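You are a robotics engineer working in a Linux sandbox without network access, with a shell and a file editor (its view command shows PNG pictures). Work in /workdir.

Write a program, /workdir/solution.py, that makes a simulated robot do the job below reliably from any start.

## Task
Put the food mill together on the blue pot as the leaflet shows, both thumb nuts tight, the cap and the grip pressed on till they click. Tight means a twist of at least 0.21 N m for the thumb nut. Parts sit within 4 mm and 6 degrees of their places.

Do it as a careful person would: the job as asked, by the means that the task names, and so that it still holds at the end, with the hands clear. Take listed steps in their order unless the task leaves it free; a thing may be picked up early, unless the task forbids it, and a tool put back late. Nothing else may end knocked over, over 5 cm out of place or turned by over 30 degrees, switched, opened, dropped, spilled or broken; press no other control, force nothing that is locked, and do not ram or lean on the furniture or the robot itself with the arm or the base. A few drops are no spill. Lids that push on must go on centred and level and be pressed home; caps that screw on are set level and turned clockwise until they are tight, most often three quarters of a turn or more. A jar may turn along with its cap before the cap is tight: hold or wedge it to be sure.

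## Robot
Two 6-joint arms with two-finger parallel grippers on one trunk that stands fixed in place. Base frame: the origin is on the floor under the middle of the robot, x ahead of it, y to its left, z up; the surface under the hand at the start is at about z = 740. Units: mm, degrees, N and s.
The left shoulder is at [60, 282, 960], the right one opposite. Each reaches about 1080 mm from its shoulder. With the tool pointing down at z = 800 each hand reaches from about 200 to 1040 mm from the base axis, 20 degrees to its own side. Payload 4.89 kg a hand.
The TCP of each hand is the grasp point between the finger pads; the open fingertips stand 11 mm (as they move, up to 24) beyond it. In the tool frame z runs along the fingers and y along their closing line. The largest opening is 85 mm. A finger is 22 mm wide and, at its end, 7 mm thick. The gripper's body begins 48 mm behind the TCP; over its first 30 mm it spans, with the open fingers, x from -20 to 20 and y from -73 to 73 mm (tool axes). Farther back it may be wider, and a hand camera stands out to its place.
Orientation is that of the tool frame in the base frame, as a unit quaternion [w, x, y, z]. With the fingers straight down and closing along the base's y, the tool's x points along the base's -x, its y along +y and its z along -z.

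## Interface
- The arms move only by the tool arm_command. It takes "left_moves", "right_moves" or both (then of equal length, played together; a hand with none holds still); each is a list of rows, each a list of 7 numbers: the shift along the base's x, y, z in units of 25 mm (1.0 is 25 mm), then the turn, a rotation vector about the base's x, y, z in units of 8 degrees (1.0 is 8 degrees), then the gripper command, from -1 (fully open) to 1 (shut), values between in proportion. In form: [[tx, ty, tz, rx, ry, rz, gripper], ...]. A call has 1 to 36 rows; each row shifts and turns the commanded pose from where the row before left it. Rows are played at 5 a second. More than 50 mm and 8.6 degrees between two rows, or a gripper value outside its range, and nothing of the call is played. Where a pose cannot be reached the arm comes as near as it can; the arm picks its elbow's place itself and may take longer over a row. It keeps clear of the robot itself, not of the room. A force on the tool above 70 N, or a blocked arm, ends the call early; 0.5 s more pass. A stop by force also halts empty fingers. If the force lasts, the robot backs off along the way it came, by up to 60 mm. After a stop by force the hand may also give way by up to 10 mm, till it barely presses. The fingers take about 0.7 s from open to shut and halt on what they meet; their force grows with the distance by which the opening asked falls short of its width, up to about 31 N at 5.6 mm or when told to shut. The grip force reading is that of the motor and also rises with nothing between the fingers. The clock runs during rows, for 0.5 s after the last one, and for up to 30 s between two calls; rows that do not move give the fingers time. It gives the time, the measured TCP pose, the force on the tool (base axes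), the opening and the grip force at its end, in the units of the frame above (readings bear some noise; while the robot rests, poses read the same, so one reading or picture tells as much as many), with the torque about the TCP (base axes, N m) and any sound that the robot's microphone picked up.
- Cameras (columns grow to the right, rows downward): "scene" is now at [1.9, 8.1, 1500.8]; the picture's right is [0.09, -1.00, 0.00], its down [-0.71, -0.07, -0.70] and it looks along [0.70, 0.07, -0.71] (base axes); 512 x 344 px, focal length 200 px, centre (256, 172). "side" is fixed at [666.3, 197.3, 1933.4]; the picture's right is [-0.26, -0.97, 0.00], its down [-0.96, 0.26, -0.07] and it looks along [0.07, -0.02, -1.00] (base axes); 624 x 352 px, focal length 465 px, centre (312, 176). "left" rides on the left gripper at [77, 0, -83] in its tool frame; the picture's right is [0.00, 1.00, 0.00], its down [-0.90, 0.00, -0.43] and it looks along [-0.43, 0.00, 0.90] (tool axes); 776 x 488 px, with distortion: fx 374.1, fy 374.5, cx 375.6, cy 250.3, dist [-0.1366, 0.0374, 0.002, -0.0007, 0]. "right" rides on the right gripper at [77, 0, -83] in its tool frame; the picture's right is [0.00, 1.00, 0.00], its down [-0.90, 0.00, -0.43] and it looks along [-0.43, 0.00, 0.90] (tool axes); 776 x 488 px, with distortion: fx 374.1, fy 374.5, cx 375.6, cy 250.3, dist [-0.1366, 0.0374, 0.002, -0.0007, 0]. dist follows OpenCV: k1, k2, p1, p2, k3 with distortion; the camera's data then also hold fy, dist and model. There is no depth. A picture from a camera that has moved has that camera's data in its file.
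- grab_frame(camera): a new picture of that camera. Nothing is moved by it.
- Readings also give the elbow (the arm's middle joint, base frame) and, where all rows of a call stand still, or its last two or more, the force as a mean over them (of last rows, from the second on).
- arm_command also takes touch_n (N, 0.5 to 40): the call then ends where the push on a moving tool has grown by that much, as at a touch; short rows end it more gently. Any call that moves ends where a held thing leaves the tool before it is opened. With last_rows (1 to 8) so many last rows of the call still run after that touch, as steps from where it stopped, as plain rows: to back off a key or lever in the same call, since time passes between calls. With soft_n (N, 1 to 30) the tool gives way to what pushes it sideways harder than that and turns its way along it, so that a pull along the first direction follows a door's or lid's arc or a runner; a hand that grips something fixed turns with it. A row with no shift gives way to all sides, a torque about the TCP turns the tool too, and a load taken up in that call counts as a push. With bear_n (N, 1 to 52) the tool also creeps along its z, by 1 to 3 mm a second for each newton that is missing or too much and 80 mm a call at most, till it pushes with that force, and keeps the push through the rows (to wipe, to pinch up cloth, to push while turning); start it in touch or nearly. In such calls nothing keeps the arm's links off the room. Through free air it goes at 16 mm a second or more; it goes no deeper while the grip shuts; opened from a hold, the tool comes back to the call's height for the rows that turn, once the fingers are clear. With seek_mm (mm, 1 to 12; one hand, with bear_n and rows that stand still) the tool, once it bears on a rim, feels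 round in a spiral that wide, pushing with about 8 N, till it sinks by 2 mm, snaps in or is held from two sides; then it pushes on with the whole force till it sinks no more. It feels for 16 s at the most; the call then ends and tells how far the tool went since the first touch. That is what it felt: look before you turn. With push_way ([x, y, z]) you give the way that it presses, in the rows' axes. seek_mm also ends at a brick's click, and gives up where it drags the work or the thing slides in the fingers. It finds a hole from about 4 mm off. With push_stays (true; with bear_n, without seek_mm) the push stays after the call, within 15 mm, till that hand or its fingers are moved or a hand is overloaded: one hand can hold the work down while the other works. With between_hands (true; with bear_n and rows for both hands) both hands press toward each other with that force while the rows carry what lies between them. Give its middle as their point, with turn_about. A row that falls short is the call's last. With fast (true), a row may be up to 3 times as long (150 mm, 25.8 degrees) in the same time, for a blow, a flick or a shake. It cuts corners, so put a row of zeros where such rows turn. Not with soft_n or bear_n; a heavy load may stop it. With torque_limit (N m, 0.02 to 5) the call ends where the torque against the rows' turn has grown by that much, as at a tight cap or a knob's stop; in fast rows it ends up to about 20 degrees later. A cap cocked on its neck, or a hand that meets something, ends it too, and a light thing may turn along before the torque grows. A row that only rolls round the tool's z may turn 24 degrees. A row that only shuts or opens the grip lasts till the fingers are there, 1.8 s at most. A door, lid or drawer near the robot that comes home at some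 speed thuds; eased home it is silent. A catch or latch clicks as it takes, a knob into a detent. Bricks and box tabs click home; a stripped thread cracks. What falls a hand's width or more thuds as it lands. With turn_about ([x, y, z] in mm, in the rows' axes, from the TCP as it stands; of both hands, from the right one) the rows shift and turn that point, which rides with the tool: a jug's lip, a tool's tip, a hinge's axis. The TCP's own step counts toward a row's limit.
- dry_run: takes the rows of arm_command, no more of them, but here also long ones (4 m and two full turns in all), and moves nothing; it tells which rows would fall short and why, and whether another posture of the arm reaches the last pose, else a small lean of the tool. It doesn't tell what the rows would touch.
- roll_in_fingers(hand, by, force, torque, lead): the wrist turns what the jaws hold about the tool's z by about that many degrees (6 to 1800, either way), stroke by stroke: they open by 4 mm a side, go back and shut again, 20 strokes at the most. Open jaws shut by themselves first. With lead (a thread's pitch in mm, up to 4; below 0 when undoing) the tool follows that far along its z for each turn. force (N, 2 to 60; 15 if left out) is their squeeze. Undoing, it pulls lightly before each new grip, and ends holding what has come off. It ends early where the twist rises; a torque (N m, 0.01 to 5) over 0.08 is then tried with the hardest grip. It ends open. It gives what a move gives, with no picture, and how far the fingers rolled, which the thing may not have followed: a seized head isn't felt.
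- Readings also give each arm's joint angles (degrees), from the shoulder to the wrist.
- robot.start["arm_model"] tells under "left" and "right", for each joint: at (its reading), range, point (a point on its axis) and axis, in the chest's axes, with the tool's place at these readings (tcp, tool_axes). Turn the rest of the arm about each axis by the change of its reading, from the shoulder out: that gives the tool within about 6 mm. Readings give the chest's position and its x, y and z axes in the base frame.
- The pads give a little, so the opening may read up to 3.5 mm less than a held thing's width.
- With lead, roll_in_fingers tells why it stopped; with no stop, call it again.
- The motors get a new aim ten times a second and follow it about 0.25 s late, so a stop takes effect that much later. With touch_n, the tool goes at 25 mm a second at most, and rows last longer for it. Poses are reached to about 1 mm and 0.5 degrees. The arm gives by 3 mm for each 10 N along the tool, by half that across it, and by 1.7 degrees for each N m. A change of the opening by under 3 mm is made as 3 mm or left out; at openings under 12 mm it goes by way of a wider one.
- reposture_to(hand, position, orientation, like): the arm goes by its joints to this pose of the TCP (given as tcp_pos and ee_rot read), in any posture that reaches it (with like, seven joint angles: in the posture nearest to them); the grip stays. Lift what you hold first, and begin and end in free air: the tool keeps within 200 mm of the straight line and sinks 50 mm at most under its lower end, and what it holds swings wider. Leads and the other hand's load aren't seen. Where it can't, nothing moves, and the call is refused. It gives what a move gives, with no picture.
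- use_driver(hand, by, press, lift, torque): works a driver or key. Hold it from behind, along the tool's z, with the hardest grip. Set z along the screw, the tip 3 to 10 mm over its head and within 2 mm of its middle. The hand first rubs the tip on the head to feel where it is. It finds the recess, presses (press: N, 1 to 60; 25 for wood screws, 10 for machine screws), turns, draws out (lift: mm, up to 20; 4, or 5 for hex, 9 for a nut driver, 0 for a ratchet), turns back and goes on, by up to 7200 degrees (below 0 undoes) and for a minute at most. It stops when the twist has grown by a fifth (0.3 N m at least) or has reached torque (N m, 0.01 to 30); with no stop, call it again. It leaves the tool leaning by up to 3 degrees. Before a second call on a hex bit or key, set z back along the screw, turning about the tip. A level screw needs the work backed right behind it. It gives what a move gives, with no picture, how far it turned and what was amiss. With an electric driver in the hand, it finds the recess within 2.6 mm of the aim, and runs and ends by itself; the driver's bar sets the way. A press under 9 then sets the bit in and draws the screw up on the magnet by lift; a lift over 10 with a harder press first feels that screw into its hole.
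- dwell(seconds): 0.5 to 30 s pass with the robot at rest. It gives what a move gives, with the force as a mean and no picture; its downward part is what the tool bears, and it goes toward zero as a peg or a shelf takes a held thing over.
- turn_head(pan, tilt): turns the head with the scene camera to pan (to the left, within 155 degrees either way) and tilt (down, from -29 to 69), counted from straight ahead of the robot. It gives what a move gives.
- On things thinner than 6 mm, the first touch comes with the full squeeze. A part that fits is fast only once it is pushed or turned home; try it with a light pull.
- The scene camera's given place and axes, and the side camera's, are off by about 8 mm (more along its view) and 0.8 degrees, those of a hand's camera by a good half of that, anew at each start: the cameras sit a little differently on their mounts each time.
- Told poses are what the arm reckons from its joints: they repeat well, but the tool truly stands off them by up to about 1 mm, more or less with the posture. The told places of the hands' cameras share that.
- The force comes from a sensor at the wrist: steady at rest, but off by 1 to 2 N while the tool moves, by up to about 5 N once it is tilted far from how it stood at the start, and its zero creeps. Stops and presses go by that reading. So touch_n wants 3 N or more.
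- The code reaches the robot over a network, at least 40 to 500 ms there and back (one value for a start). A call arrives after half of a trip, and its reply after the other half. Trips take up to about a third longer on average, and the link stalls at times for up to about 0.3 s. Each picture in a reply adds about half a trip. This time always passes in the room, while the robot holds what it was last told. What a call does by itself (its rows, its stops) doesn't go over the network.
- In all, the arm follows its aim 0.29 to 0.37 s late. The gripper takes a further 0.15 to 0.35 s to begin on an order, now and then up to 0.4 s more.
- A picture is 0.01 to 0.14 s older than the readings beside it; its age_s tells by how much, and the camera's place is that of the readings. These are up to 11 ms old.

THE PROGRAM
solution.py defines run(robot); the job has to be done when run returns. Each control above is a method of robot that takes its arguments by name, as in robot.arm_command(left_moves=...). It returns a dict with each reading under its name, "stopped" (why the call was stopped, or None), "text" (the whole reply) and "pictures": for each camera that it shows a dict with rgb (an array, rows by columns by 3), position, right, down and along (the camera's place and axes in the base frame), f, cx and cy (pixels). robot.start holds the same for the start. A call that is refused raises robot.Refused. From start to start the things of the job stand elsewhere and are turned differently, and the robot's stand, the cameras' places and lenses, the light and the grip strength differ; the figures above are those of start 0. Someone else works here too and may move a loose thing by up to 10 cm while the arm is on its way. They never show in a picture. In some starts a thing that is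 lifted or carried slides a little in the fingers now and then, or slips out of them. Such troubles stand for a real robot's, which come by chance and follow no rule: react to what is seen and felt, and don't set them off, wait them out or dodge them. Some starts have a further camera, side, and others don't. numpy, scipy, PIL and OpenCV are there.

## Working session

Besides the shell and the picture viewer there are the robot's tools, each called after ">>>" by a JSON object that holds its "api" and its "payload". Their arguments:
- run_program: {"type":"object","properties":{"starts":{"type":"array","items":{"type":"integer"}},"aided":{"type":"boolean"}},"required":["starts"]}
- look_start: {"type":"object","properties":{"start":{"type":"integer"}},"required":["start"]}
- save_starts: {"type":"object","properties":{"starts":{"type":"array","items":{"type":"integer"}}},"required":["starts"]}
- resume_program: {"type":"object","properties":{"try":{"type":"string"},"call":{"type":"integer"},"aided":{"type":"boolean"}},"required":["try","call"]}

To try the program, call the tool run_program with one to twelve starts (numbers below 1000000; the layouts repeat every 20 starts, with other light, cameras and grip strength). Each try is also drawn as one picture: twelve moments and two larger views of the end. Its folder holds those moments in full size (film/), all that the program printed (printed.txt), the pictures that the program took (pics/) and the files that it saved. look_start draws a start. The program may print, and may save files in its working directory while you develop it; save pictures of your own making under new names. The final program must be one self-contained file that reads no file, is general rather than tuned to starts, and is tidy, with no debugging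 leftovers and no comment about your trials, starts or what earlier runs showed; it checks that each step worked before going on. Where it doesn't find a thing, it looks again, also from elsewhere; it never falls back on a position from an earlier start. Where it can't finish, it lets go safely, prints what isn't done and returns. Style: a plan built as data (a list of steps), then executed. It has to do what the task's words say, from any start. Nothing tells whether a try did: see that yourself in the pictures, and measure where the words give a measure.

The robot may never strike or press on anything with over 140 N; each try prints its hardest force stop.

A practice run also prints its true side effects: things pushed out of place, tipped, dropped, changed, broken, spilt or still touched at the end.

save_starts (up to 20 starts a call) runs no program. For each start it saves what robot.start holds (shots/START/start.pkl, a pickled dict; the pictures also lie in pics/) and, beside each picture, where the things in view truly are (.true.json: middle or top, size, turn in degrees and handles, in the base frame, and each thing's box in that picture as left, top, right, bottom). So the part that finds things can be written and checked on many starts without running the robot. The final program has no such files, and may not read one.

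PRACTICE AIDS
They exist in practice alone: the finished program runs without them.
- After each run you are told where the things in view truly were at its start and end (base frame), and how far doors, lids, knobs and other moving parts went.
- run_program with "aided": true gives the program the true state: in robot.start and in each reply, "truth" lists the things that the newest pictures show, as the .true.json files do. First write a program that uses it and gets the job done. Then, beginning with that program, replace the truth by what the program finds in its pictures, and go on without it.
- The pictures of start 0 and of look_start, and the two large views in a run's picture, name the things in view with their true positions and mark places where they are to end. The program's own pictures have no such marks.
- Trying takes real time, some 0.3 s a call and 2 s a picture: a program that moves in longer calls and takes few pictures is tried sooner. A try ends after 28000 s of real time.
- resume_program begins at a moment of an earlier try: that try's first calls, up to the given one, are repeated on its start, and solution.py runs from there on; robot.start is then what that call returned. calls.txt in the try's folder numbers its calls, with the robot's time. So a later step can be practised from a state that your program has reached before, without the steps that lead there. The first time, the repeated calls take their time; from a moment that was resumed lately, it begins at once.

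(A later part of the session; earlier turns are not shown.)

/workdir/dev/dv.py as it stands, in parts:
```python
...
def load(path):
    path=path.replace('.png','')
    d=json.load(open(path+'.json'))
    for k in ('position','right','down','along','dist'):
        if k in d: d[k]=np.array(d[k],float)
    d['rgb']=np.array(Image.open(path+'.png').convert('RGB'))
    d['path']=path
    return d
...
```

>>> {"api": "run_program", "payload": {"starts": [6000,6001,6002,6003,6004,6005,6006,6007,6008,6009,6010,6011]}}

```text
start 6000: the program ran to its end; ended at 1024 s after 292 calls; force stops 0; side effects: none; picture: runs/022_start6000/film.png
truly, at the start (base frame, mm): blue enamel pot middle [799.0, 226.0, 783.0], turned -90.0 degrees; food mill bowl middle [873.0, 611.0, 790.0], turned 29.0 degrees; sieve disc middle [830.0, -1.0, 751.0], turned -82.0 degrees; spiral sweeper middle [827.0, -183.0, 798.0], turned -63.0 degrees; coil spring middle [574.0, 88.0, 754.0], turned 18.0 degrees; white collar middle [653.0, 494.0, 746.0], turned -92.0 degrees; cross bar middle [692.0, -80.0, 748.0], turned -82.0 degrees; red crank middle [592.0, -15.0, 758.0], turned 146.0 degrees; thumb nut middle [611.0, 275.0, 748.0], turned 115.0 degrees; thumb nut middle [628.0, 337.0, 748.0], turned -24.0 degrees; wooden grip middle [576.0, -175.0, 755.0], turned 13.0 degrees; red cap middle [558.0, -102.0, 749.0], turned -36.0 degrees
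truly, at the end (base frame, mm): blue enamel pot middle [799.0, 226.0, 783.0], turned -90.0 degrees; food mill bowl middle [752.0, 226.0, 840.0], turned -89.0 degrees; sieve disc middle [798.0, 226.0, 804.0], turned -51.0 degrees; spiral sweeper middle [798.0, 226.0, 854.0], turned -88.0 degrees; coil spring middle [798.0, 226.0, 843.0], turned 51.0 degrees; white collar middle [798.0, 227.0, 863.0], turned -117.0 degrees; cross bar middle [798.0, 226.0, 877.0], turned -89.0 degrees; red crank middle [799.0, 191.0, 902.0], turned -89.0 degrees; thumb nut middle [800.0, 117.0, 888.0], turned 63.0 degrees; thumb nut middle [796.0, 337.0, 888.0], turned -45.0 degrees; wooden grip middle [800.0, 155.0, 916.0], turned -124.0 degrees; red cap middle [798.0, 226.0, 911.0], turned -3.0 degrees
The food mill is put together.

start 6001: the program ran to its end; ended at 1306 s after 346 calls; force stops 0; side effects: none; picture: runs/022_start6001/film.png
truly, at the start (base frame, mm): blue enamel pot middle [808.0, 198.0, 783.0], turned -88.0 degrees; food mill bowl middle [856.0, 571.0, 790.0], turned -172.0 degrees; sieve disc middle [882.0, -73.0, 751.0], turned -142.0 degrees; spiral sweeper middle [865.0, -239.0, 798.0], turned -102.0 degrees; coil spring middle [650.0, 100.0, 754.0], turned -107.0 degrees; white collar middle [596.0, 252.0, 746.0], turned 76.0 degrees; cross bar middle [646.0, -203.0, 748.0], turned -177.0 degrees; red crank middle [602.0, 13.0, 758.0], turned -123.0 degrees; thumb nut middle [690.0, 370.0, 748.0], turned -89.0 degrees; thumb nut middle [664.0, 305.0, 748.0], turned -157.0 degrees; wooden grip middle [547.0, -80.0, 755.0], turned -154.0 degrees; red cap middle [678.0, -4.0, 749.0], turned -143.0 degrees
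truly, at the end (base frame, mm): blue enamel pot middle [806.0, 197.0, 783.0], turned -89.0 degrees; food mill bowl middle [759.0, 196.0, 840.0], turned -89.0 degrees; sieve disc middle [804.0, 197.0, 804.0], turned -107.0 degrees; spiral sweeper middle [805.0, 196.0, 854.0], turned -88.0 degrees; coil spring middle [803.0, 195.0, 843.0], turned -64.0 degrees; white collar middle [804.0, 195.0, 863.0], turned 78.0 degrees; cross bar middle [805.0, 196.0, 877.0], turned 91.0 degrees; red crank middle [806.0, 160.0, 902.0], turned -88.0 degrees; thumb nut middle [807.0, 87.0, 888.0], turned -153.0 degrees; thumb nut middle [802.0, 307.0, 888.0], turned 177.0 degrees; wooden grip middle [807.0, 125.0, 916.0], turned -120.0 degrees; red cap middle [805.0, 195.0, 911.0], turned -142.0 degrees
The food mill is put together.

start 6002: the program ran to its end; ended at 1172 s after 324 calls; force stops 0; side effects: none; picture: runs/022_start6002/film.png
truly, at the start (base frame, mm): blue enamel pot middle [796.0, 226.0, 783.0], turned -93.0 degrees; food mill bowl middle [849.0, 577.0, 790.0], turned -172.0 degrees; sieve disc middle [901.0, 3.0, 752.0], turned -77.0 degrees; spiral sweeper middle [845.0, -186.0, 798.0], turned 152.0 degrees; coil spring middle [594.0, 436.0, 754.0], turned 138.0 degrees; white collar middle [624.0, 236.0, 746.0], turned -173.0 degrees; cross bar middle [704.0, -50.0, 748.0], turned 83.0 degrees; red crank middle [582.0, -23.0, 758.0], turned -98.0 degrees; thumb nut middle [649.0, 362.0, 748.0], turned 88.0 degrees; thumb nut middle [629.0, 76.0, 748.0], turned -18.0 degrees; wooden grip middle [664.0, -244.0, 754.0], turned -50.0 degrees; red cap middle [636.0, -36.0, 749.0], turned -39.0 degrees
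truly, at the end (base frame, mm): blue enamel pot middle [796.0, 224.0, 783.0], turned -92.0 degrees; food mill bowl middle [750.0, 225.0, 840.0], turned -92.0 degrees; sieve disc middle [795.0, 224.0, 804.0], turned -50.0 degrees; spiral sweeper middle [794.0, 223.0, 854.0], turned -91.0 degrees; coil spring middle [795.0, 224.0, 843.0], turned 111.0 degrees; white collar middle [794.0, 224.0, 863.0], turned 127.0 degrees; cross bar middle [795.0, 224.0, 877.0], turned 87.0 degrees; red crank middle [794.0, 188.0, 902.0], turned -91.0 degrees; thumb nut middle [799.0, 334.0, 888.0], turned 51.0 degrees; thumb nut middle [791.0, 114.0, 888.0], turned -42.0 degrees; wooden grip middle [793.0, 153.0, 916.0], turned -161.0 degrees; red cap middle [795.0, 223.0, 911.0], turned -10.0 degrees
The food mill is put together.

start 6003: the program ran to its end; ended at 1077 s after 311 calls; force stops 0; side effects: none; picture: runs/022_start6003/film.png
truly, at the start (base frame, mm): blue enamel pot middle [822.0, 210.0, 783.0], turned -93.0 degrees; food mill bowl middle [758.0, 574.0, 790.0], turned 178.0 degrees; sieve disc middle [861.0, -57.0, 752.0], turned -94.0 degrees; spiral sweeper middle [835.0, -268.0, 798.0], turned -139.0 degrees; coil spring middle [609.0, 338.0, 754.0], turned 91.0 degrees; white collar middle [578.0, 147.0, 746.0], turned 108.0 degrees; cross bar middle [705.0, -100.0, 748.0], turned -90.0 degrees; red crank middle [644.0, 165.0, 758.0], turned 109.0 degrees; thumb nut middle [687.0, 320.0, 748.0], turned 27.0 degrees; thumb nut middle [629.0, 267.0, 748.0], turned -38.0 degrees; wooden grip middle [614.0, -132.0, 754.0], turned 164.0 degrees; red cap middle [654.0, -13.0, 749.0], turned 131.0 degrees
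truly, at the end (base frame, mm): blue enamel pot middle [822.0, 210.0, 783.0], turned -92.0 degrees; food mill bowl middle [776.0, 211.0, 840.0], turned -92.0 degrees; sieve disc middle [822.0, 210.0, 804.0], turned -36.0 degrees; spiral sweeper middle [822.0, 209.0, 854.0], turned -90.0 degrees; coil spring middle [822.0, 209.0, 843.0], turned 92.0 degrees; white collar middle [821.0, 209.0, 863.0], turned 109.0 degrees; cross bar middle [822.0, 210.0, 877.0], turned -92.0 degrees; red crank middle [821.0, 174.0, 902.0], turned -91.0 degrees; thumb nut middle [826.0, 320.0, 888.0], turned 0.0 degrees; thumb nut middle [818.0, 100.0, 888.0], turned -62.0 degrees; wooden grip middle [820.0, 138.0, 916.0], turned -178.0 degrees; red cap middle [822.0, 209.0, 911.0], turned 160.0 degrees
The food mill is put together.

start 6004: the program ran to its end; ended at 1089 s after 319 calls; force stops 0; side effects: none; picture: runs/022_start6004/film.png
truly, at the start (base frame, mm): blue enamel pot middle [888.0, 183.0, 783.0], turned 86.0 degrees; food mill bowl middle [778.0, 556.0, 790.0], turned 129.0 degrees; sieve disc middle [908.0, -54.0, 751.0], turned -2.0 degrees; spiral sweeper middle [893.0, -197.0, 798.0], turned -97.0 degrees; coil spring middle [735.0, 175.0, 754.0], turned 170.0 degrees; white collar middle [635.0, 158.0, 746.0], turned 180.0 degrees; cross bar middle [694.0, -180.0, 748.0], turned -63.0 degrees; red crank middle [691.0, 54.0, 758.0], turned 87.0 degrees; thumb nut middle [741.0, 260.0, 748.0], turned 81.0 degrees; thumb nut middle [580.0, -64.0, 748.0], turned -8.0 degrees; wooden grip middle [891.0, -370.0, 755.0], turned -66.0 degrees; red cap middle [623.0, 18.0, 749.0], turned 85.0 degrees
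truly, at the end (base frame, mm): blue enamel pot middle [884.0, 191.0, 783.0], turned 81.0 degrees; food mill bowl middle [839.0, 199.0, 840.0], turned -99.0 degrees; sieve disc middle [884.0, 192.0, 804.0], turned 80.0 degrees; spiral sweeper middle [884.0, 192.0, 854.0], turned -99.0 degrees; coil spring middle [884.0, 192.0, 843.0], turned 102.0 degrees; white collar middle [884.0, 192.0, 863.0], turned 172.0 degrees; cross bar middle [884.0, 192.0, 877.0], turned 82.0 degrees; red crank middle [879.0, 158.0, 902.0], turned -99.0 degrees; thumb nut middle [901.0, 300.0, 888.0], turned 54.0 degrees; thumb nut middle [867.0, 83.0, 888.0], turned -2.0 degrees; wooden grip middle [874.0, 123.0, 917.0], turned -160.0 degrees; red cap middle [885.0, 192.0, 911.0], turned 108.0 degrees
The food mill is put together.

start 6005: the program ran to its end; ended at 1008 s after 275 calls; force stops 0; side effects: none; picture: runs/022_start6005/film.png
truly, at the start (base frame, mm): blue enamel pot middle [850.0, 256.0, 783.0], turned -95.0 degrees; food mill bowl middle [942.0, 645.0, 790.0], turned -126.0 degrees; sieve disc middle [872.0, 11.0, 751.0], turned 18.0 degrees; spiral sweeper middle [889.0, -250.0, 798.0], turned 99.0 degrees; coil spring middle [639.0, 215.0, 754.0], turned -175.0 degrees; white collar middle [709.0, 349.0, 746.0], turned 10.0 degrees; cross bar middle [750.0, -37.0, 748.0], turned -88.0 degrees; red crank middle [657.0, -32.0, 758.0], turned 169.0 degrees; thumb nut middle [653.0, 478.0, 748.0], turned 150.0 degrees; thumb nut middle [658.0, 146.0, 748.0], turned 42.0 degrees; wooden grip middle [606.0, 87.0, 754.0], turned 171.0 degrees; red cap middle [707.0, -214.0, 749.0], turned -108.0 degrees
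truly, at the end (base frame, mm): blue enamel pot middle [850.0, 255.0, 783.0], turned -94.0 degrees; food mill bowl middle [804.0, 258.0, 840.0], turned -94.0 degrees; sieve disc middle [850.0, 255.0, 804.0], turned 43.0 degrees; spiral sweeper middle [850.0, 254.0, 854.0], turned -93.0 degrees; coil spring middle [849.0, 254.0, 843.0], turned 158.0 degrees; white collar middle [849.0, 254.0, 863.0], turned -24.0 degrees; cross bar middle [850.0, 254.0, 877.0], turned 86.0 degrees; red crank middle [848.0, 219.0, 902.0], turned -93.0 degrees; thumb nut middle [843.0, 145.0, 888.0], turned 94.0 degrees; thumb nut middle [857.0, 365.0, 888.0], turned 37.0 degrees; wooden grip middle [846.0, 183.0, 916.0], turned -126.0 degrees; red cap middle [850.0, 254.0, 911.0], turned -80.0 degrees
The food mill is put together.

start 6006: the program ran to its end; ended at 1239 s after 378 calls; force stops 0; side effects: none; picture: runs/022_start6006/film.png
truly, at the start (base frame, mm): blue enamel pot middle [867.0, 148.0, 783.0], turned -78.0 degrees; food mill bowl middle [940.0, 512.0, 790.0], turned -174.0 degrees; sieve disc middle [904.0, -154.0, 751.0], turned 61.0 degrees; spiral sweeper middle [923.0, -343.0, 798.0], turned 35.0 degrees; coil spring middle [718.0, 100.0, 754.0], turned -50.0 degrees; white collar middle [704.0, -3.0, 746.0], turned -94.0 degrees; cross bar middle [774.0, -157.0, 748.0], turned -88.0 degrees; red crank middle [682.0, -114.0, 758.0], turned -9.0 degrees; thumb nut middle [648.0, 134.0, 748.0], turned -83.0 degrees; thumb nut middle [630.0, 68.0, 748.0], turned 98.0 degrees; wooden grip middle [737.0, -324.0, 754.0], turned -118.0 degrees; red cap middle [622.0, 348.0, 749.0], turned -47.0 degrees
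truly, at the end (base frame, mm): blue enamel pot middle [855.0, 160.0, 783.0], turned -97.0 degrees; food mill bowl middle [810.0, 166.0, 840.0], turned -97.0 degrees; sieve disc middle [856.0, 161.0, 804.0], turned 180.0 degrees; spiral sweeper middle [856.0, 161.0, 854.0], turned -96.0 degrees; coil spring middle [857.0, 161.0, 843.0], turned -87.0 degrees; white collar middle [857.0, 161.0, 863.0], turned -74.0 degrees; cross bar middle [856.0, 160.0, 877.0], turned -97.0 degrees; red crank middle [853.0, 125.0, 902.0], turned -96.0 degrees; thumb nut middle [842.0, 51.0, 888.0], turned -76.0 degrees; thumb nut middle [869.0, 269.0, 888.0], turned 100.0 degrees; wooden grip middle [849.0, 90.0, 917.0], turned -149.0 degrees; red cap middle [856.0, 161.0, 911.0], turned -55.0 degrees
The food mill is put together.

start 6007: the program ran to its end; ended at 1213 s after 364 calls; force stops 0; side effects: none; picture: runs/022_start6007/film.png
truly, at the start (base frame, mm): blue enamel pot middle [791.0, 257.0, 783.0], turned -90.0 degrees; food mill bowl middle [893.0, 602.0, 790.0], turned -41.0 degrees; sieve disc middle [807.0, 39.0, 752.0], turned -93.0 degrees; spiral sweeper middle [814.0, -201.0, 798.0], turned 11.0 degrees; coil spring middle [666.0, 290.0, 754.0], turned 180.0 degrees; white collar middle [641.0, 346.0, 746.0], turned 15.0 degrees; cross bar middle [686.0, -48.0, 748.0], turned -101.0 degrees; red crank middle [593.0, -136.0, 758.0], turned 90.0 degrees; thumb nut middle [604.0, 257.0, 748.0], turned 101.0 degrees; thumb nut middle [588.0, -33.0, 748.0], turned 157.0 degrees; wooden grip middle [645.0, 143.0, 754.0], turned -166.0 degrees; red cap middle [781.0, -100.0, 749.0], turned 16.0 degrees
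truly, at the end (base frame, mm): blue enamel pot middle [789.0, 260.0, 783.0], turned -92.0 degrees; food mill bowl middle [743.0, 260.0, 840.0], turned -90.0 degrees; sieve disc middle [788.0, 261.0, 804.0], turned -60.0 degrees; spiral sweeper middle [788.0, 262.0, 854.0], turned -92.0 degrees; coil spring middle [788.0, 261.0, 843.0], turned -172.0 degrees; white collar middle [788.0, 262.0, 863.0], turned -17.0 degrees; cross bar middle [788.0, 261.0, 877.0], turned -90.0 degrees; red crank middle [788.0, 226.0, 902.0], turned -91.0 degrees; thumb nut middle [788.0, 150.0, 888.0], turned 78.0 degrees; thumb nut middle [789.0, 370.0, 888.0], turned 163.0 degrees; wooden grip middle [787.0, 191.0, 917.0], turned -159.0 degrees; red cap middle [789.0, 262.0, 911.0], turned -34.0 degrees
The food mill is put together.

start 6008: the program ran to its end; ended at 1444 s after 407 calls; force stops 0; side effects: none; picture: runs/022_start6008/film.png
truly, at the start (base frame, mm): blue enamel pot middle [908.0, 145.0, 783.0], turned -91.0 degrees; food mill bowl middle [913.0, 504.0, 790.0], turned 55.0 degrees; sieve disc middle [1003.0, -78.0, 752.0], turned -90.0 degrees; spiral sweeper middle [976.0, -235.0, 798.0], turned 65.0 degrees; coil spring middle [700.0, 159.0, 754.0], turned -97.0 degrees; white collar middle [778.0, 184.0, 746.0], turned 125.0 degrees; cross bar middle [737.0, -95.0, 748.0], turned -80.0 degrees; red crank middle [660.0, 86.0, 758.0], turned 92.0 degrees; thumb nut middle [736.0, 251.0, 748.0], turned -117.0 degrees; thumb nut middle [655.0, -109.0, 748.0], turned -2.0 degrees; wooden grip middle [758.0, 63.0, 754.0], turned -109.0 degrees; red cap middle [832.0, -147.0, 749.0], turned 51.0 degrees
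truly, at the end (base frame, mm): blue enamel pot middle [878.0, 174.0, 783.0], turned -104.0 degrees; food mill bowl middle [835.0, 185.0, 840.0], turned -103.0 degrees; sieve disc middle [879.0, 175.0, 804.0], turned -71.0 degrees; spiral sweeper middle [879.0, 175.0, 854.0], turned -103.0 degrees; coil spring middle [878.0, 176.0, 843.0], turned -145.0 degrees; white collar middle [879.0, 176.0, 863.0], turned 144.0 degrees; cross bar middle [879.0, 175.0, 877.0], turned 77.0 degrees; red crank middle [871.0, 141.0, 902.0], turned -103.0 degrees; thumb nut middle [904.0, 281.0, 888.0], turned -146.0 degrees; thumb nut middle [853.0, 67.0, 888.0], turned -9.0 degrees; wooden grip middle [863.0, 106.0, 916.0], turned 174.0 degrees; red cap middle [879.0, 175.0, 911.0], turned 66.0 degrees
The food mill is put together.

start 6009: the program ran to its end; ended at 1288 s after 376 calls; force stops 0; side effects: none; picture: runs/022_start6009/film.png
truly, at the start (base frame, mm): blue enamel pot middle [796.0, 279.0, 783.0], turned -86.0 degrees; food mill bowl middle [852.0, 630.0, 790.0], turned 42.0 degrees; sieve disc middle [821.0, 59.0, 752.0], turned -92.0 degrees; spiral sweeper middle [828.0, -212.0, 798.0], turned -75.0 degrees; coil spring middle [680.0, 108.0, 754.0], turned -162.0 degrees; white collar middle [641.0, 248.0, 746.0], turned 56.0 degrees; cross bar middle [591.0, -61.0, 748.0], turned 94.0 degrees; red crank middle [789.0, -54.0, 758.0], turned 152.0 degrees; thumb nut middle [648.0, 320.0, 748.0], turned -154.0 degrees; thumb nut middle [660.0, 159.0, 748.0], turned -166.0 degrees; wooden grip middle [928.0, -43.0, 755.0], turned 34.0 degrees; red cap middle [585.0, 314.0, 749.0], turned -19.0 degrees
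truly, at the end (base frame, mm): blue enamel pot middle [795.0, 279.0, 783.0], turned -86.0 degrees; food mill bowl middle [751.0, 276.0, 840.0], turned -86.0 degrees; sieve disc middle [796.0, 279.0, 804.0], turned -85.0 degrees; spiral sweeper middle [796.0, 279.0, 854.0], turned -84.0 degrees; coil spring middle [797.0, 279.0, 843.0], turned -117.0 degrees; white collar middle [796.0, 279.0, 863.0], turned 34.0 degrees; cross bar middle [797.0, 280.0, 877.0], turned 95.0 degrees; red crank middle [800.0, 244.0, 902.0], turned -84.0 degrees; thumb nut middle [805.0, 169.0, 888.0], turned -111.0 degrees; thumb nut middle [788.0, 389.0, 888.0], turned 180.0 degrees; wooden grip middle [803.0, 208.0, 916.0], turned 177.0 degrees; red cap middle [797.0, 279.0, 911.0], turned -14.0 degrees
The food mill is put together.

start 6010: the program ran to its end; ended at 1218 s after 331 calls; force stops 0; side effects: none; picture: runs/022_start6010/film.png
truly, at the start (base frame, mm): blue enamel pot middle [833.0, 249.0, 783.0], turned -88.0 degrees; food mill bowl middle [747.0, 614.0, 790.0], turned 115.0 degrees; sieve disc middle [768.0, 19.0, 751.0], turned -94.0 degrees; spiral sweeper middle [857.0, -228.0, 798.0], turned -114.0 degrees; coil spring middle [675.0, 270.0, 754.0], turned 149.0 degrees; white collar middle [582.0, 298.0, 746.0], turned -141.0 degrees; cross bar middle [664.0, -12.0, 748.0], turned -88.0 degrees; red crank middle [617.0, 9.0, 758.0], turned -94.0 degrees; thumb nut middle [588.0, 376.0, 748.0], turned 162.0 degrees; thumb nut middle [526.0, -42.0, 748.0], turned 83.0 degrees; wooden grip middle [601.0, -183.0, 754.0], turned -176.0 degrees; red cap middle [579.0, 177.0, 749.0], turned 3.0 degrees
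truly, at the end (base frame, mm): blue enamel pot middle [835.0, 250.0, 783.0], turned -87.0 degrees; food mill bowl middle [788.0, 248.0, 840.0], turned -87.0 degrees; sieve disc middle [833.0, 250.0, 804.0], turned -59.0 degrees; spiral sweeper middle [832.0, 250.0, 854.0], turned -87.0 degrees; coil spring middle [833.0, 250.0, 843.0], turned 121.0 degrees; white collar middle [832.0, 250.0, 863.0], turned -132.0 degrees; cross bar middle [833.0, 249.0, 877.0], turned -87.0 degrees; red crank middle [834.0, 215.0, 903.0], turned -88.0 degrees; thumb nut middle [828.0, 360.0, 888.0], turned 139.0 degrees; thumb nut middle [839.0, 141.0, 888.0], turned 92.0 degrees; wooden grip middle [835.0, 179.0, 917.0], turned -175.0 degrees; red cap middle [833.0, 250.0, 911.0], turned 6.0 degrees
The food mill is put together.

start 6011: the program ran to its end; ended at 1201 s after 316 calls; force stops 0; side effects: none; picture: runs/022_start6011/film.png
truly, at the start (base frame, mm): blue enamel pot middle [854.0, 322.0, 783.0], turned -89.0 degrees; food mill bowl middle [859.0, 696.0, 790.0], turned -164.0 degrees; sieve disc middle [911.0, 63.0, 752.0], turned -102.0 degrees; spiral sweeper middle [900.0, -140.0, 798.0], turned 59.0 degrees; coil spring middle [710.0, 293.0, 754.0], turned -145.0 degrees; white collar middle [682.0, 363.0, 746.0], turned 119.0 degrees; cross bar middle [759.0, 36.0, 748.0], turned -79.0 degrees; red crank middle [734.0, -183.0, 758.0], turned -103.0 degrees; thumb nut middle [677.0, 69.0, 748.0], turned 124.0 degrees; thumb nut middle [609.0, 233.0, 748.0], turned -180.0 degrees; wooden grip middle [666.0, 157.0, 755.0], turned -168.0 degrees; red cap middle [612.0, 419.0, 749.0], turned -104.0 degrees
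truly, at the end (base frame, mm): blue enamel pot middle [855.0, 317.0, 783.0], turned -92.0 degrees; food mill bowl middle [811.0, 320.0, 840.0], turned -92.0 degrees; sieve disc middle [856.0, 318.0, 804.0], turned 19.0 degrees; spiral sweeper middle [856.0, 319.0, 854.0], turned -91.0 degrees; coil spring middle [855.0, 319.0, 843.0], turned -159.0 degrees; white collar middle [856.0, 318.0, 863.0], turned 113.0 degrees; cross bar middle [856.0, 319.0, 877.0], turned 88.0 degrees; red crank middle [856.0, 283.0, 902.0], turned -91.0 degrees; thumb nut middle [860.0, 428.0, 888.0], turned 135.0 degrees; thumb nut middle [852.0, 208.0, 888.0], turned 156.0 degrees; wooden grip middle [855.0, 248.0, 916.0], turned -39.0 degrees; red cap middle [857.0, 319.0, 911.0], turned -103.0 degrees
The food mill is put together.
```

```bash
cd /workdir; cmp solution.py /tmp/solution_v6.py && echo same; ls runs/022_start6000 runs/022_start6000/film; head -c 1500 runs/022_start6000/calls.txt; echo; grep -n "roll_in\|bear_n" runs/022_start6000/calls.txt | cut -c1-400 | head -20
```

```text
same
runs/022_start6000:
calls.txt
film
film.png
pics
printed.txt
solution.py

runs/022_start6000/film:
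00_0s.png
01_24s.png
02_79s.png
03_106s.png
04_145s.png
05_183s.png
06_238s.png
07_307s.png
08_386s.png
09_593s.png
10_828s.png
11_1024s.png
1 3.6 s arm_command
2 5.3 s arm_command
3 5.4 s grab_frame
4 7.6 s arm_command
5 7.7 s grab_frame
6 10.2 s arm_command
7 10.3 s grab_frame
8 12.5 s arm_command
9 12.6 s grab_frame
10 16.5 s arm_command
11 18.7 s arm_command
12 18.8 s grab_frame
13 21.1 s arm_command
14 21.2 s grab_frame
15 23.6 s arm_command
16 23.7 s grab_frame
17 25.9 s arm_command
18 26.0 s grab_frame
19 59.7 s arm_command
20 65.3 s arm_command
21 65.4 s grab_frame
22 66.5 s arm_command
23 69.7 s arm_command
24 71.7 s arm_command
25 75.0 s arm_command
26 76.6 s arm_command
27 78.7 s arm_command
28 80.5 s arm_command
29 82.2 s arm_command
30 86.2 s arm_command
31 86.4 s grab_frame
32 87.6 s arm_command
33 90.5 s arm_command
34 92.5 s arm_command
35 99.1 s arm_command
36 99.2 s grab_frame
37 100.9 s arm_command
38 106.3 s arm_command
39 108.1 s arm_command
40 109.9 s arm_command
41 112.7 s arm_command
42 112.8 s grab_frame
43 116.5 s arm_command
44 116.6 s grab_frame
45 123.9 s arm_command
46 124.0 s grab_frame
47 125.1 s arm_command
48 128.2 s arm_command
49 130.2 s arm_command
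50 136.2 s arm_command
51 136.3 s grab_frame
52 140.5 s arm_command
53 143.3 s arm_command
54 145.0 s arm_command
55 146.8 s arm_command
56 151.0 s arm_command
57 151.1 s grab_frame
58 154.8 s arm_command
59 154.9 s grab_frame
60 163.4 s arm_command
61 169.8 s arm_command
62 169.8 s grab_frame
63 171.0 s arm_command
64 174.1 s arm_command
65 176.1 s arm_command
66 183.5 s arm_command
67 185.0 s arm_command
68 187.2 s arm_command
69 1
152:152 461.7 s roll_in_fingers
153:153 526.5 s roll_in_fingers
154:154 562.1 s roll_in_fingers
179:179 675.8 s roll_in_fingers
180:180 740.4 s roll_in_fingers
181:181 777.5 s roll_in_fingers
```

View /workdir/runs/022_start6000/film.png

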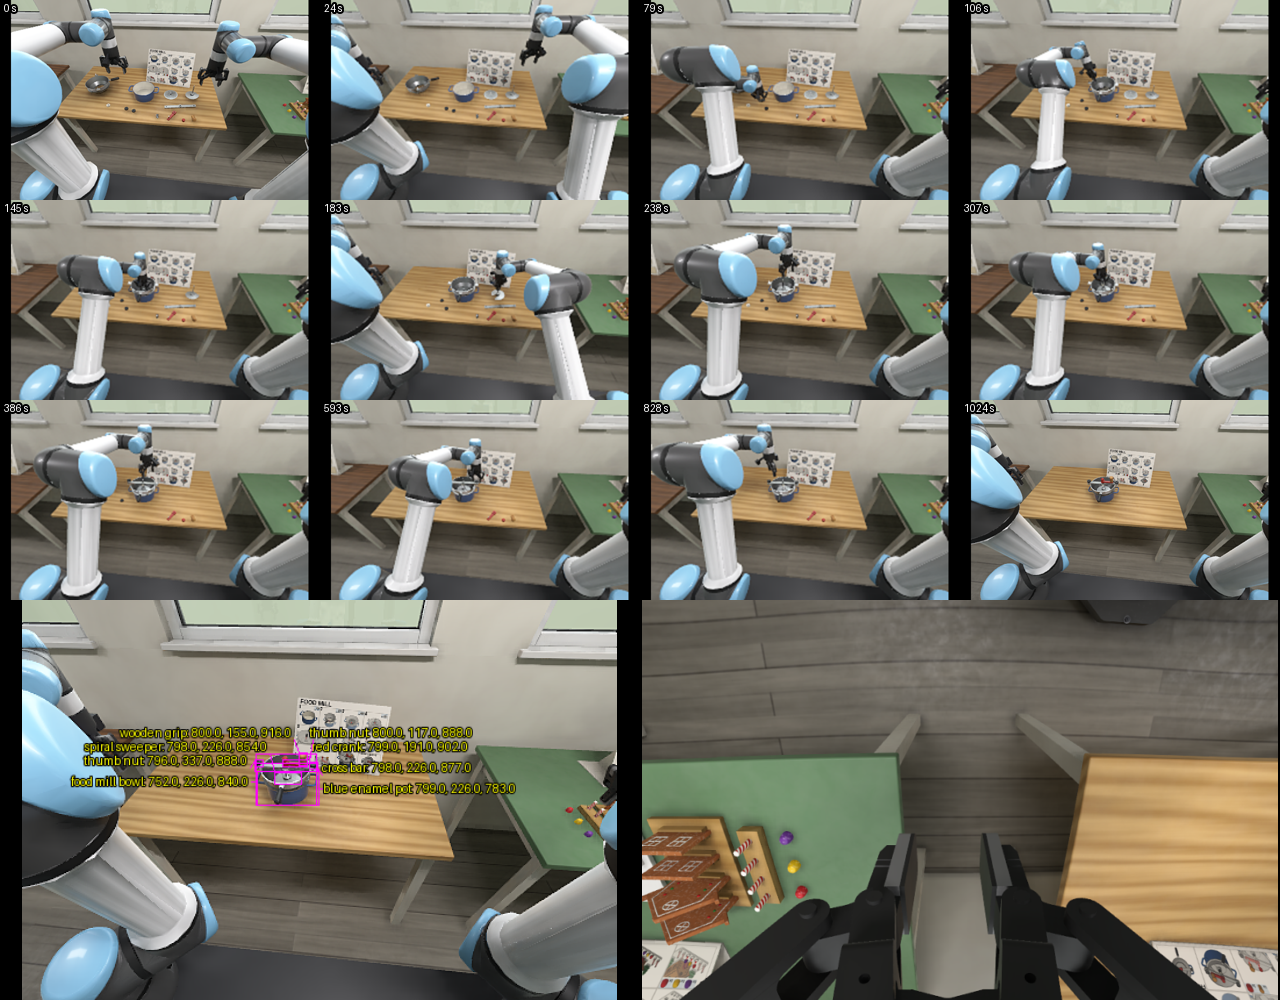

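```bash
cd /workdir; cat runs/022_start6000/printed.txt | cut -c1-300; ls runs/022_start6000/pics | tail -4
cat > dev/endchk.py <<'EOF'
# end state from the truth printouts: rows = start, pot(x,y,yaw), bowl, disc, sweeper, spring, collar, bar, crank, nutA, nutB, grip, cap (x,y,z,yaw)
import numpy as np, sys
def check(line):
    v=[float(x) for x in line.split()]; start=int(v[0]); pot=np.array(v[1:4]); P=np.array(v[4:]).reshape(-1,4)
    bowl,disc,sw,sp,col,bar,cr,n1,n2,gr,cap=P
    w=lambda a,s:(a+s/2)%s-s/2
    d=lambda yaw:np.array([np.cos(np.radians(yaw)),np.sin(np.radians(yaw))])
    pyaw=bowl[3]+w(pot[2]-bowl[3],180); c=pot[:2]; u=d(pyaw)
    due=dict(bowl=(bowl,c+45*d(pyaw-90),840),disc=(disc,c,804),sweeper=(sw,c,854),spring=(sp,c,843),collar=(col,c,863),bar=(bar,c,877),crank=(cr,c+35*u,902),grip=(gr,c+70*u,916.5),cap=(cap,c,911))
    for k,n in enumerate((n1,n2)): due['nut%d'%k]=(n,c+110*u*np.sign((n[:2]-c)@u),888)
    e={k:np.hypot(np.linalg.norm(p[:2]-q),p[2]-z) for k,(p,q,z) in due.items()}
    a=dict(bowl=w(bowl[3]-pyaw,360),bar=w(bar[3]-pyaw,180),sweeper=w(sw[3]-pyaw,360),crank=w(cr[3]-pyaw,360))
    k=max(e,key=e.get); j=max(a,key=lambda k:abs(a[k]))
    print(start,'worst vs pot frame: %s %.1f mm; %s %.0f deg'%(k,e[k],j,a[j]),' '.join('%s %.1f'%(k[:4],x) for k,x in e.items()))
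for line in open(sys.argv[1]):
    if line.strip(): check(line)
EOF
cat > /tmp/e22.txt <<'EOF'
6000 799 226 -90  752 226 840 -89  798 226 804 0  798 226 854 -88  798 226 843 0  798 227 863 0  798 226 877 -89  799 191 902 -89  800 117 888 0  796 337 888 0  800 155 916 0  798 226 911 0
6001 806 197 -89  759 196 840 -89  804 197 804 0  805 196 854 -88  803 195 843 0  804 195 863 0  805 196 877 91  806 160 902 -88  807 87 888 0  802 307 888 0  807 125 916 0  805 195 911 0
6002 796 224 -92  750 225 840 -92  795 224 804 0  794 223 854 -91  795 224 843 0  794 224 863 0  795 224 877 87  794 188 902 -91  799 334 888 0  791 114 888 0  793 153 916 0  795 223 911 0
6003 822 210 -92  776 211 840 -92  822 210 804 0  822 209 854 -90  822 209 843 0  821 209 863 0  822 210 877 -92  821 174 902 -91  826 320 888 0  818 100 888 0  820 138 916 0  822 209 911 0
6004 884 191 81  839 199 840 -99  884 192 804 0  884 192 854 -99  884 192 843 0  884 192 863 0  884 192 877 82  879 158 902 -99  901 300 888 0  867 83 888 0  874 123 917 0  885 192 911 0
6005 850 255 -94  804 258 840 -94  850 255 804 0  850 254 854 -93  849 254 843 0  849 254 863 0  850 254 877 86  848 219 902 -93  843 145 888 0  857 365 888 0  846 183 916 0  850 254 911 0
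6006 855 160 -97  810 166 840 -97  856 161 804 0  856 161 854 -96  857 161 843 0  857 161 863 0  856 160 877 -97  853 125 902 -96  842 51 888 0  869 269 888 0  849 90 917 0  856 161 911 0
6007 789 260 -92  743 260 840 -90  788 261 804 0  788 262 854 -92  788 261 843 0  788 262 863 0  788 261 877 -90  788 226 902 -91  788 150 888 0  789 370 888 0  787 191 917 0  789 262 911 0
6008 878 174 -104  835 185 840 -103  879 175 804 0  879 175 854 -103  878 176 843 0  879 176 863 0  879 175 877 77  871 141 902 -103  904 281 888 0  853 67 888 0  863 106 916 0  879 175 911 0
6009 795 279 -86  751 276 840 -86  796 279 804 0  796 279 854 -84  797 279 843 0  796 279 863 0  797 280 877 95  800 244 902 -84  805 169 888 0  788 389 888 0  803 208 916 0  797 279 911 0
6010 835 250 -87  788 248 840 -87  833 250 804 0  832 250 854 -87  833 250 843 0  832 250 863 0  833 249 877 -87  834 215 903 -88  828 360 888 0  839 141 888 0  835 179 917 0  833 250 911 0
6011 855 317 -92  811 320 840 -92  856 318 804 0  856 319 854 -91  855 319 843 0  856 318 863 0  856 319 877 88  856 283 902 -91  860 428 888 0  852 208 888 0  855 248 916 0  857 319 911 0
EOF
python3 dev/endchk.py /tmp/e22.txt
python3 - <<'EOF'
import glob,cv2,numpy as np
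ims=[]
for d in sorted(glob.glob('/workdir/runs/022_*')):
    f=sorted(glob.glob(d+'/pics/*left.png'))[-1]; im=cv2.imread(f)[0:400,130:640]; im=cv2.resize(im,(400,314)); cv2.putText(im,d[-4:],(5,20),0,.7,(0,255,255),2); ims.append(im)
cv2.imwrite('/workdir/pics/m.png',np.vstack([np.hstack(ims[i:i+4]) for i in (0,4,8)]))
EOF
```

```text
The food mill is put together.
331_left.json
331_left.png
333_left.json
333_left.png
6000 worst vs pot frame: nut1 3.2 mm; sweeper 2 deg bowl 2.0 disc 1.0 swee 1.0 spri 1.0 coll 1.4 bar 1.0 cran 0.0 grip 1.5 cap 1.0 nut0 1.4 nut1 3.2
6001 worst vs pot frame: spring 3.6 mm; sweeper 1 deg bowl 2.0 disc 2.0 swee 1.4 spri 3.6 coll 2.8 bar 1.4 cran 2.1 grip 2.1 cap 2.2 nut0 0.9 nut1 2.1
6002 worst vs pot frame: sweeper 2.2 mm; bar -1 deg bowl 1.2 disc 1.0 swee 2.2 spri 1.0 coll 2.0 bar 1.0 cran 1.3 grip 1.3 cap 1.4 nut0 0.8 nut1 1.2
6003 worst vs pot frame: grip 2.1 mm; sweeper 2 deg bowl 1.2 disc 0.0 swee 1.0 spri 1.0 coll 1.4 bar 0.0 cran 1.0 grip 2.1 cap 1.0 nut0 0.2 nut1 0.2
6004 worst vs pot frame: crank 1.6 mm; bar 1 deg bowl 1.1 disc 1.0 swee 1.0 spri 1.0 coll 1.0 bar 1.0 cran 1.6 grip 1.6 cap 1.4 nut0 0.4 nut1 0.7
6005 worst vs pot frame: grip 2.4 mm; sweeper 1 deg bowl 1.1 disc 0.0 swee 1.0 spri 1.4 coll 1.4 bar 1.0 cran 1.2 grip 2.4 cap 1.0 nut0 0.7 nut1 0.7
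6006 worst vs pot frame: grip 2.6 mm; sweeper 1 deg bowl 0.6 disc 1.4 swee 1.4 spri 2.2 coll 2.2 bar 1.0 cran 2.3 grip 2.6 cap 1.4 nut0 0.4 nut1 0.6
6007 worst vs pot frame: nut1 3.8 mm; bowl 2 deg bowl 1.9 disc 1.4 swee 2.2 spri 1.4 coll 2.2 bar 1.4 cran 1.0 grip 1.2 cap 2.0 nut0 2.8 nut1 3.8
6008 worst vs pot frame: collar 2.2 mm; bowl 1 deg bowl 0.7 disc 1.4 swee 1.4 spri 2.0 coll 2.2 bar 1.4 cran 1.8 grip 2.0 cap 1.4 nut0 0.7 nut1 1.6
6009 worst vs pot frame: grip 3.4 mm; sweeper 2 deg bowl 0.9 disc 1.0 swee 1.0 spri 2.0 coll 1.0 bar 2.2 cran 2.6 grip 3.4 cap 2.0 nut0 2.3 nut1 0.7
6010 worst vs pot frame: grip 3.9 mm; crank -1 deg bowl 2.1 disc 2.0 swee 3.0 spri 2.0 coll 3.0 bar 2.2 cran 3.0 grip 3.9 cap 2.0 nut0 1.3 nut1 2.0
6011 worst vs pot frame: cap 2.8 mm; sweeper 1 deg bowl 1.7 disc 1.4 swee 2.2 spri 2.0 coll 1.4 bar 2.2 cran 2.4 grip 2.7 cap 2.8 nut0 1.6 nut1 1.3
```

View /workdir/pics/m.png

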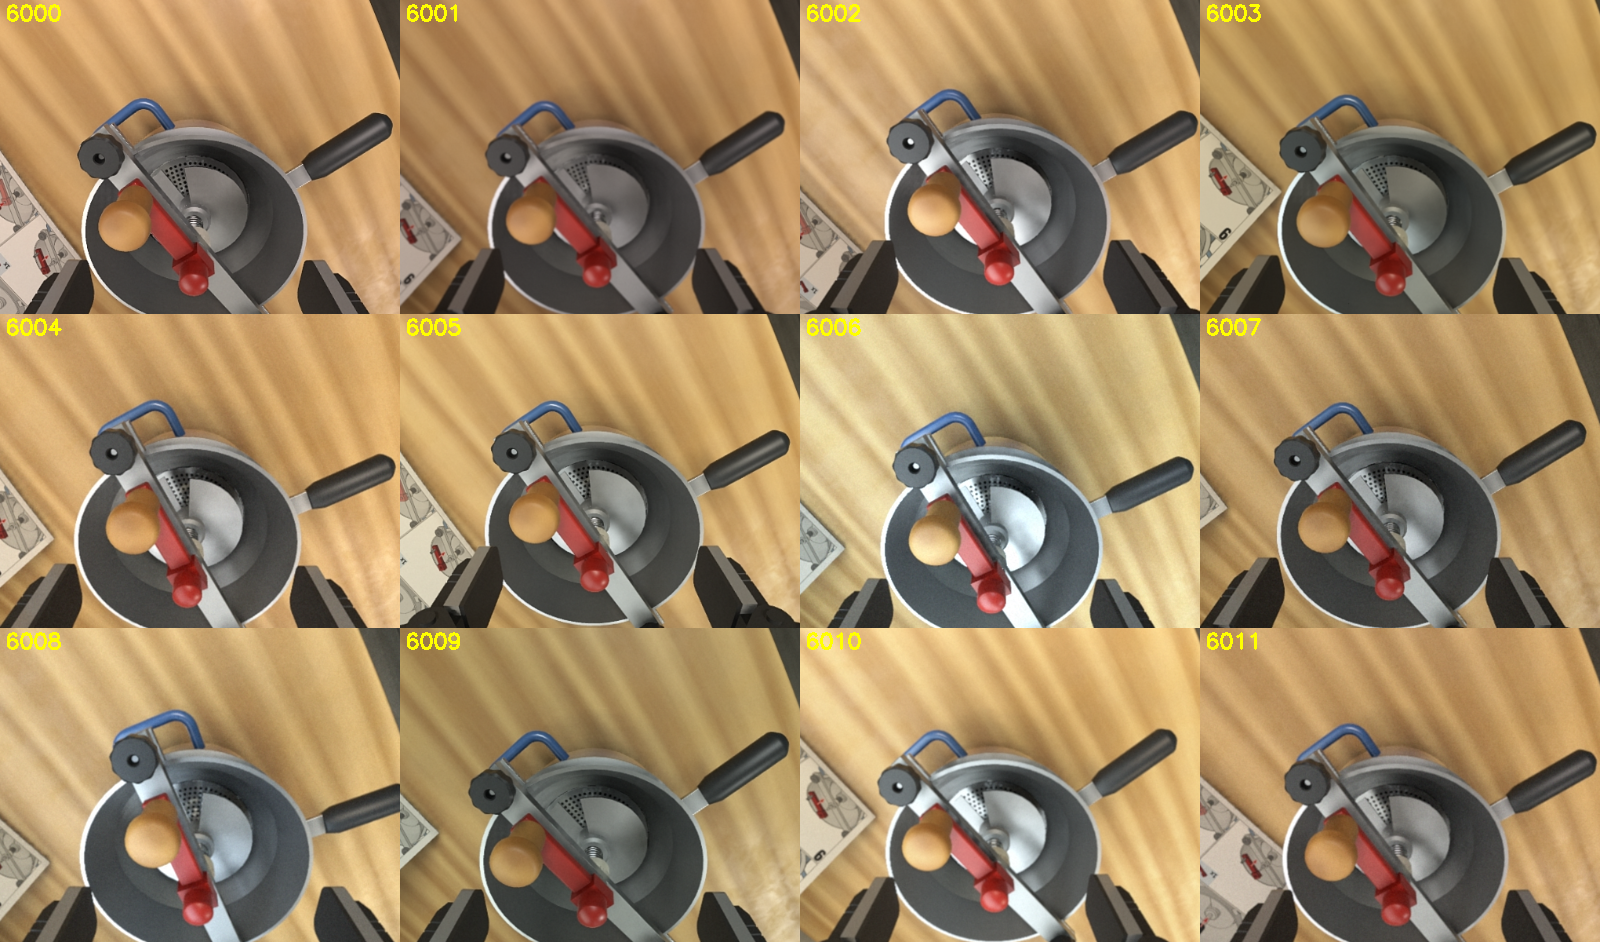

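```bash
cd /workdir; python3 - <<'EOF'
import glob,cv2,numpy as np
ims=[]
for s in (6008,6006,6000):
    im=cv2.imread(f'/workdir/runs/022_start{s}/film.png')[600:1000,0:640]
    m=(im[...,0]>200)&(im[...,2]>200)&(im[...,1]<80); ys,xs=np.nonzero(m); cx,cy=int(np.median(xs)),int(np.median(ys))
    ims.append(cv2.resize(im[cy-55:cy+55,cx-55:cx+55],None,fx=5,fy=5,interpolation=cv2.INTER_CUBIC))
cv2.imwrite('/workdir/pics/m.png',np.hstack(ims))
EOF
ls start0/pics; python3 -c "
import json;d=json.load(open('/workdir/shots/0/pics/000_side.true.json'));print(d.keys());print(json.dumps(d)[:1500])"
```

```text
000_left.json
000_left.png
000_right.json
000_right.png
000_scene.json
000_scene.png
000_side.json
000_side.png
dict_keys(['time_s', 'things'])
{"time_s": 0.0, "things": [{"name": "blue enamel pot", "centre": [799.0, 226.0, 783.0], "size": [260.0, 180.0, 85.0], "yaw": -90.0, "tilt": 0, "foot_top_z": [740.0, 825.0], "handles": [[799.0, 104.0, 813.0], [800.0, 348.0, 813.0]], "box": [232, 119, 338, 194]}, {"name": "food mill bowl", "centre": [873.0, 611.0, 790.0], "size": [246.0, 289.0, 101.0], "yaw": 29.0, "tilt": 0, "foot_top_z": [740.0, 841.0], "box": [66, 125, 170, 221]}, {"name": "sieve disc", "centre": [830.0, -1.0, 751.0], "size": [120.0, 120.0, 23.0], "yaw": -82.0, "tilt": 0, "foot_top_z": [740.0, 763.0], "box": [345, 103, 391, 149]}, {"name": "spiral sweeper", "centre": [827.0, -183.0, 798.0], "size": [112.0, 112.0, 117.0], "yaw": -63.0, "tilt": 0, "foot_top_z": [740.0, 857.0], "box": [415, 88, 460, 130]}, {"name": "coil spring", "centre": [574.0, 88.0, 754.0], "size": [20.0, 20.0, 28.0], "yaw": 18.0, "tilt": 0, "foot_top_z": [740.0, 768.0], "box": [357, 227, 366, 236]}, {"name": "white collar", "centre": [653.0, 494.0, 746.0], "size": [28.0, 28.0, 11.0], "yaw": -92.0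, "tilt": 0, "foot_top_z": [740.0, 751.0], "box": [192, 236, 204, 248]}, {"name": "cross bar", "centre": [692.0, -80.0, 748.0], "size": [248.0, 24.0, 16.0], "yaw": -82.0, "tilt": 0, "foot_top_z": [740.0, 756.0], "box": [366, 147, 459, 193]}, {"name": "red crank", "centre": [592.0, -15.0, 758.0], "size": [94.0, 24.0, 36.0], "yaw": 146.0, "tilt": 0, "foot_top_z": [740.0, 776.0], "box": [389, 195, 409, 233]}, {"name": "thumb nut", "centre": [611.0, 27
```

View /workdir/pics/m.png

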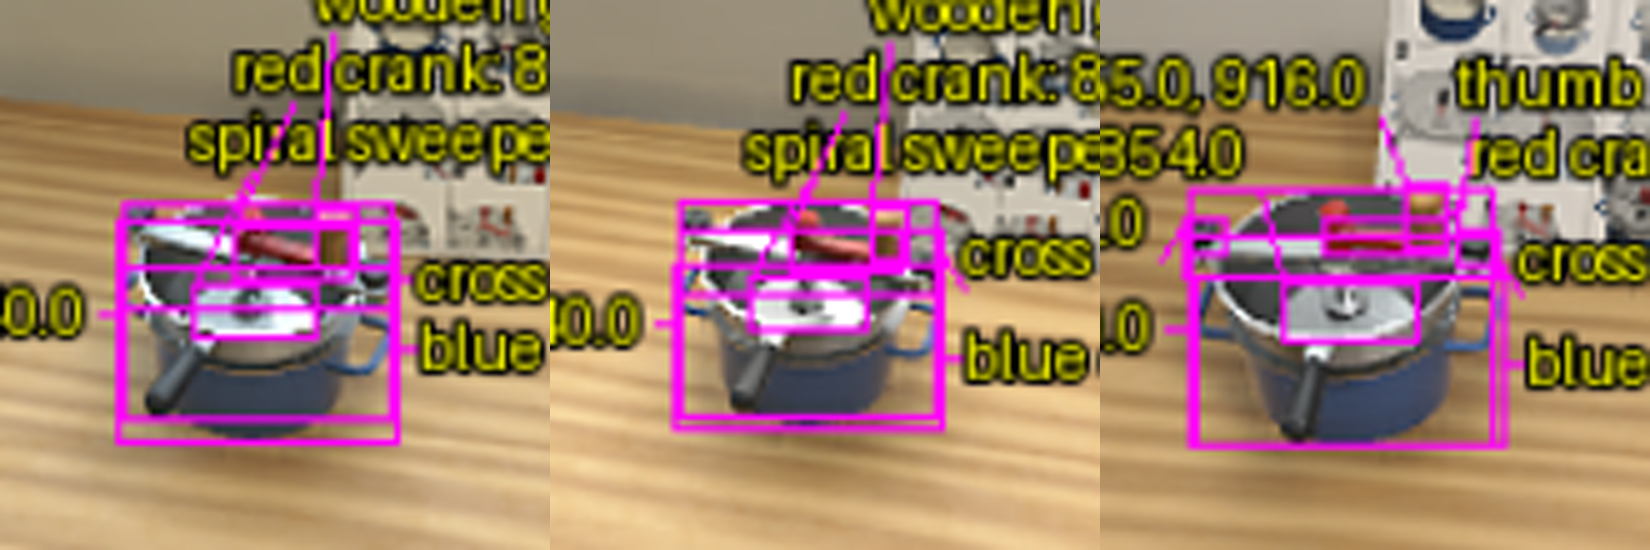

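View /workdir/start0/pics/000_side.png

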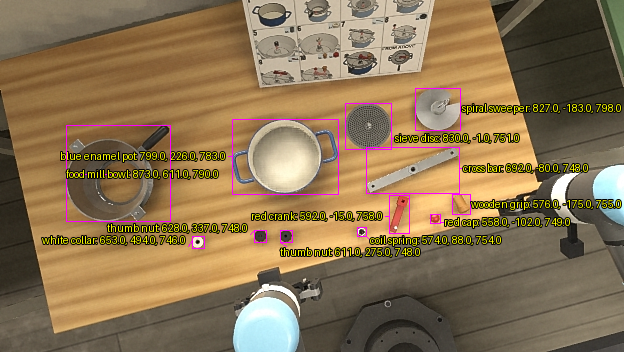

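```bash
cd /workdir; cat dev/rl.py dev/bk.py dev/sec.sh; ls runs | cut -c1-3 | uniq -c | tail -8; du -sh runs; df -h /workdir | tail -1
```

```text
# load the looks of a run: R = Run('runs/015_start1005'); R.view(call); R.state(call)
exec(open('/workdir/dev/ld.py').read())
import re
class Run:
    def __init__(s, d):
        s.d = d if d.startswith('/') else '/workdir/' + d
        pics = [f for f in sorted(glob.glob(s.d + '/pics/*.png'), key=lambda f: int(os.path.basename(f).split('_')[0])) if not os.path.basename(f).startswith('000')]
        s.cks = sorted(glob.glob(s.d + '/ck_*.pkl'), key=lambda f: int(f.split('_')[-1][:-4]))
        ck = pickle.load(open(s.cks[-1], 'rb')); s.H = {h: FH(h, ck['hands'][h][0]) for h in ('left', 'right')}
        w = {'l': 85.2, 'r': 85.2}; s.looks = {}; s.tag = {}; tag = ''
        for l in open(s.d + '/log.txt'):
            if l.startswith('== ') and '->' not in l: tag = l[3:].strip()
            if m := re.match(r'\d+ t\d+ \S* ([lr]) .* w ([0-9.]+)', l): w[m[1]] = float(m[2])
            if m := re.match(r'(\d+) look (\w)', l): s.looks[int(m[1])] = (pics[len(s.looks)], w[m[2]]); s.tag[int(m[1])] = tag
        s.truth = {}
        if os.path.exists(s.d + '/truth.pkl'):
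            f = open(s.d + '/truth.pkl', 'rb')
            try:
                while True: n, t = pickle.load(f); s.truth[n] = t
            except EOFError: pass
    def view(s, n):
        f, w = s.looks[n]; return View(dv.load(f), s.H[f.split('_')[-1][:-4]], min(w, 85.2))
    def state(s, n):
        return pickle.load(open(next(f for f in s.cks + s.cks[-1:] if int(f.split('_')[-1][:-4]) >= n or f is s.cks[-1]), 'rb'))
def save_im(ims, name='/workdir/pics/m.png', cols=2):
    h = max(i.shape[0] for i in ims); w = max(i.shape[1] for i in ims); W = np.zeros((h * ((len(ims) + cols - 1) // cols), w * cols, 3), np.uint8)
    for k, i in enumerate(ims): W[k // cols * h:k // cols * h + i.shape[0], k % cols * w:k % cols * w + i.shape[1]] = i
    cv2.imwrite(name, W[..., ::-1])
# an offline Bench from a checkpoint: b = bench_at(ck)
exec(open('/workdir/dev/rl.py').read())
class NoRobot:
    start = {h + k: v for h in ('left', 'right') for k, v in (('_ee_rot', [0, 0, 1, 0]), ('_tcp_pos', [500, 0, 1100]), ('_width', 85))}
    class Refused(Exception): pass
def bench_at(f):
    b = Bench(NoRobot()); d = pickle.load(open(f, 'rb')) if isinstance(f, str) else f
    for t in b.things: t.pose = d['poses'][t.name]; t.lost = t.name in d.get('lost', [])
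    b.ready = True; b.mill = [b.named[n] for n in d['mill']]; b.table = d['table']
    for h in b.hands:
        h.mount, h.aim, h.opening, load, h.hold = d['hands'][h.name]; h.load = load and b.named[load]; h.pose = h.aim
    return b
def pp(P): return '(%.1f %.1f %.1f y%.1f l%.1f)' % (*P[:3, 3], heading(P), lean(P)) if P is not None else 'None'
np.set_printoptions(precision=1, suppress=True, linewidth=200)
#!/bin/bash
# dev/sec.sh run pattern before count [cols] [nth]
f=$(ls -d runs/$1*)/log.txt; n=$(grep -n "$2" $f | sed -n "${6:-1}p" | cut -d: -f1); tail -n +$((n-$3)) $f | head -$4 | sed -E 's/ T [-0-9. ]+ w/ w/; s/  +/ /g; s/\[ /[/g' | cut -c1-${5:-150}
      8 015
     10 016
     12 017
     12 018
     12 019
     12 020
     12 021
     12 022
5.8G	runs
/dev/vda        252G  7.3G   74G   9% /
```

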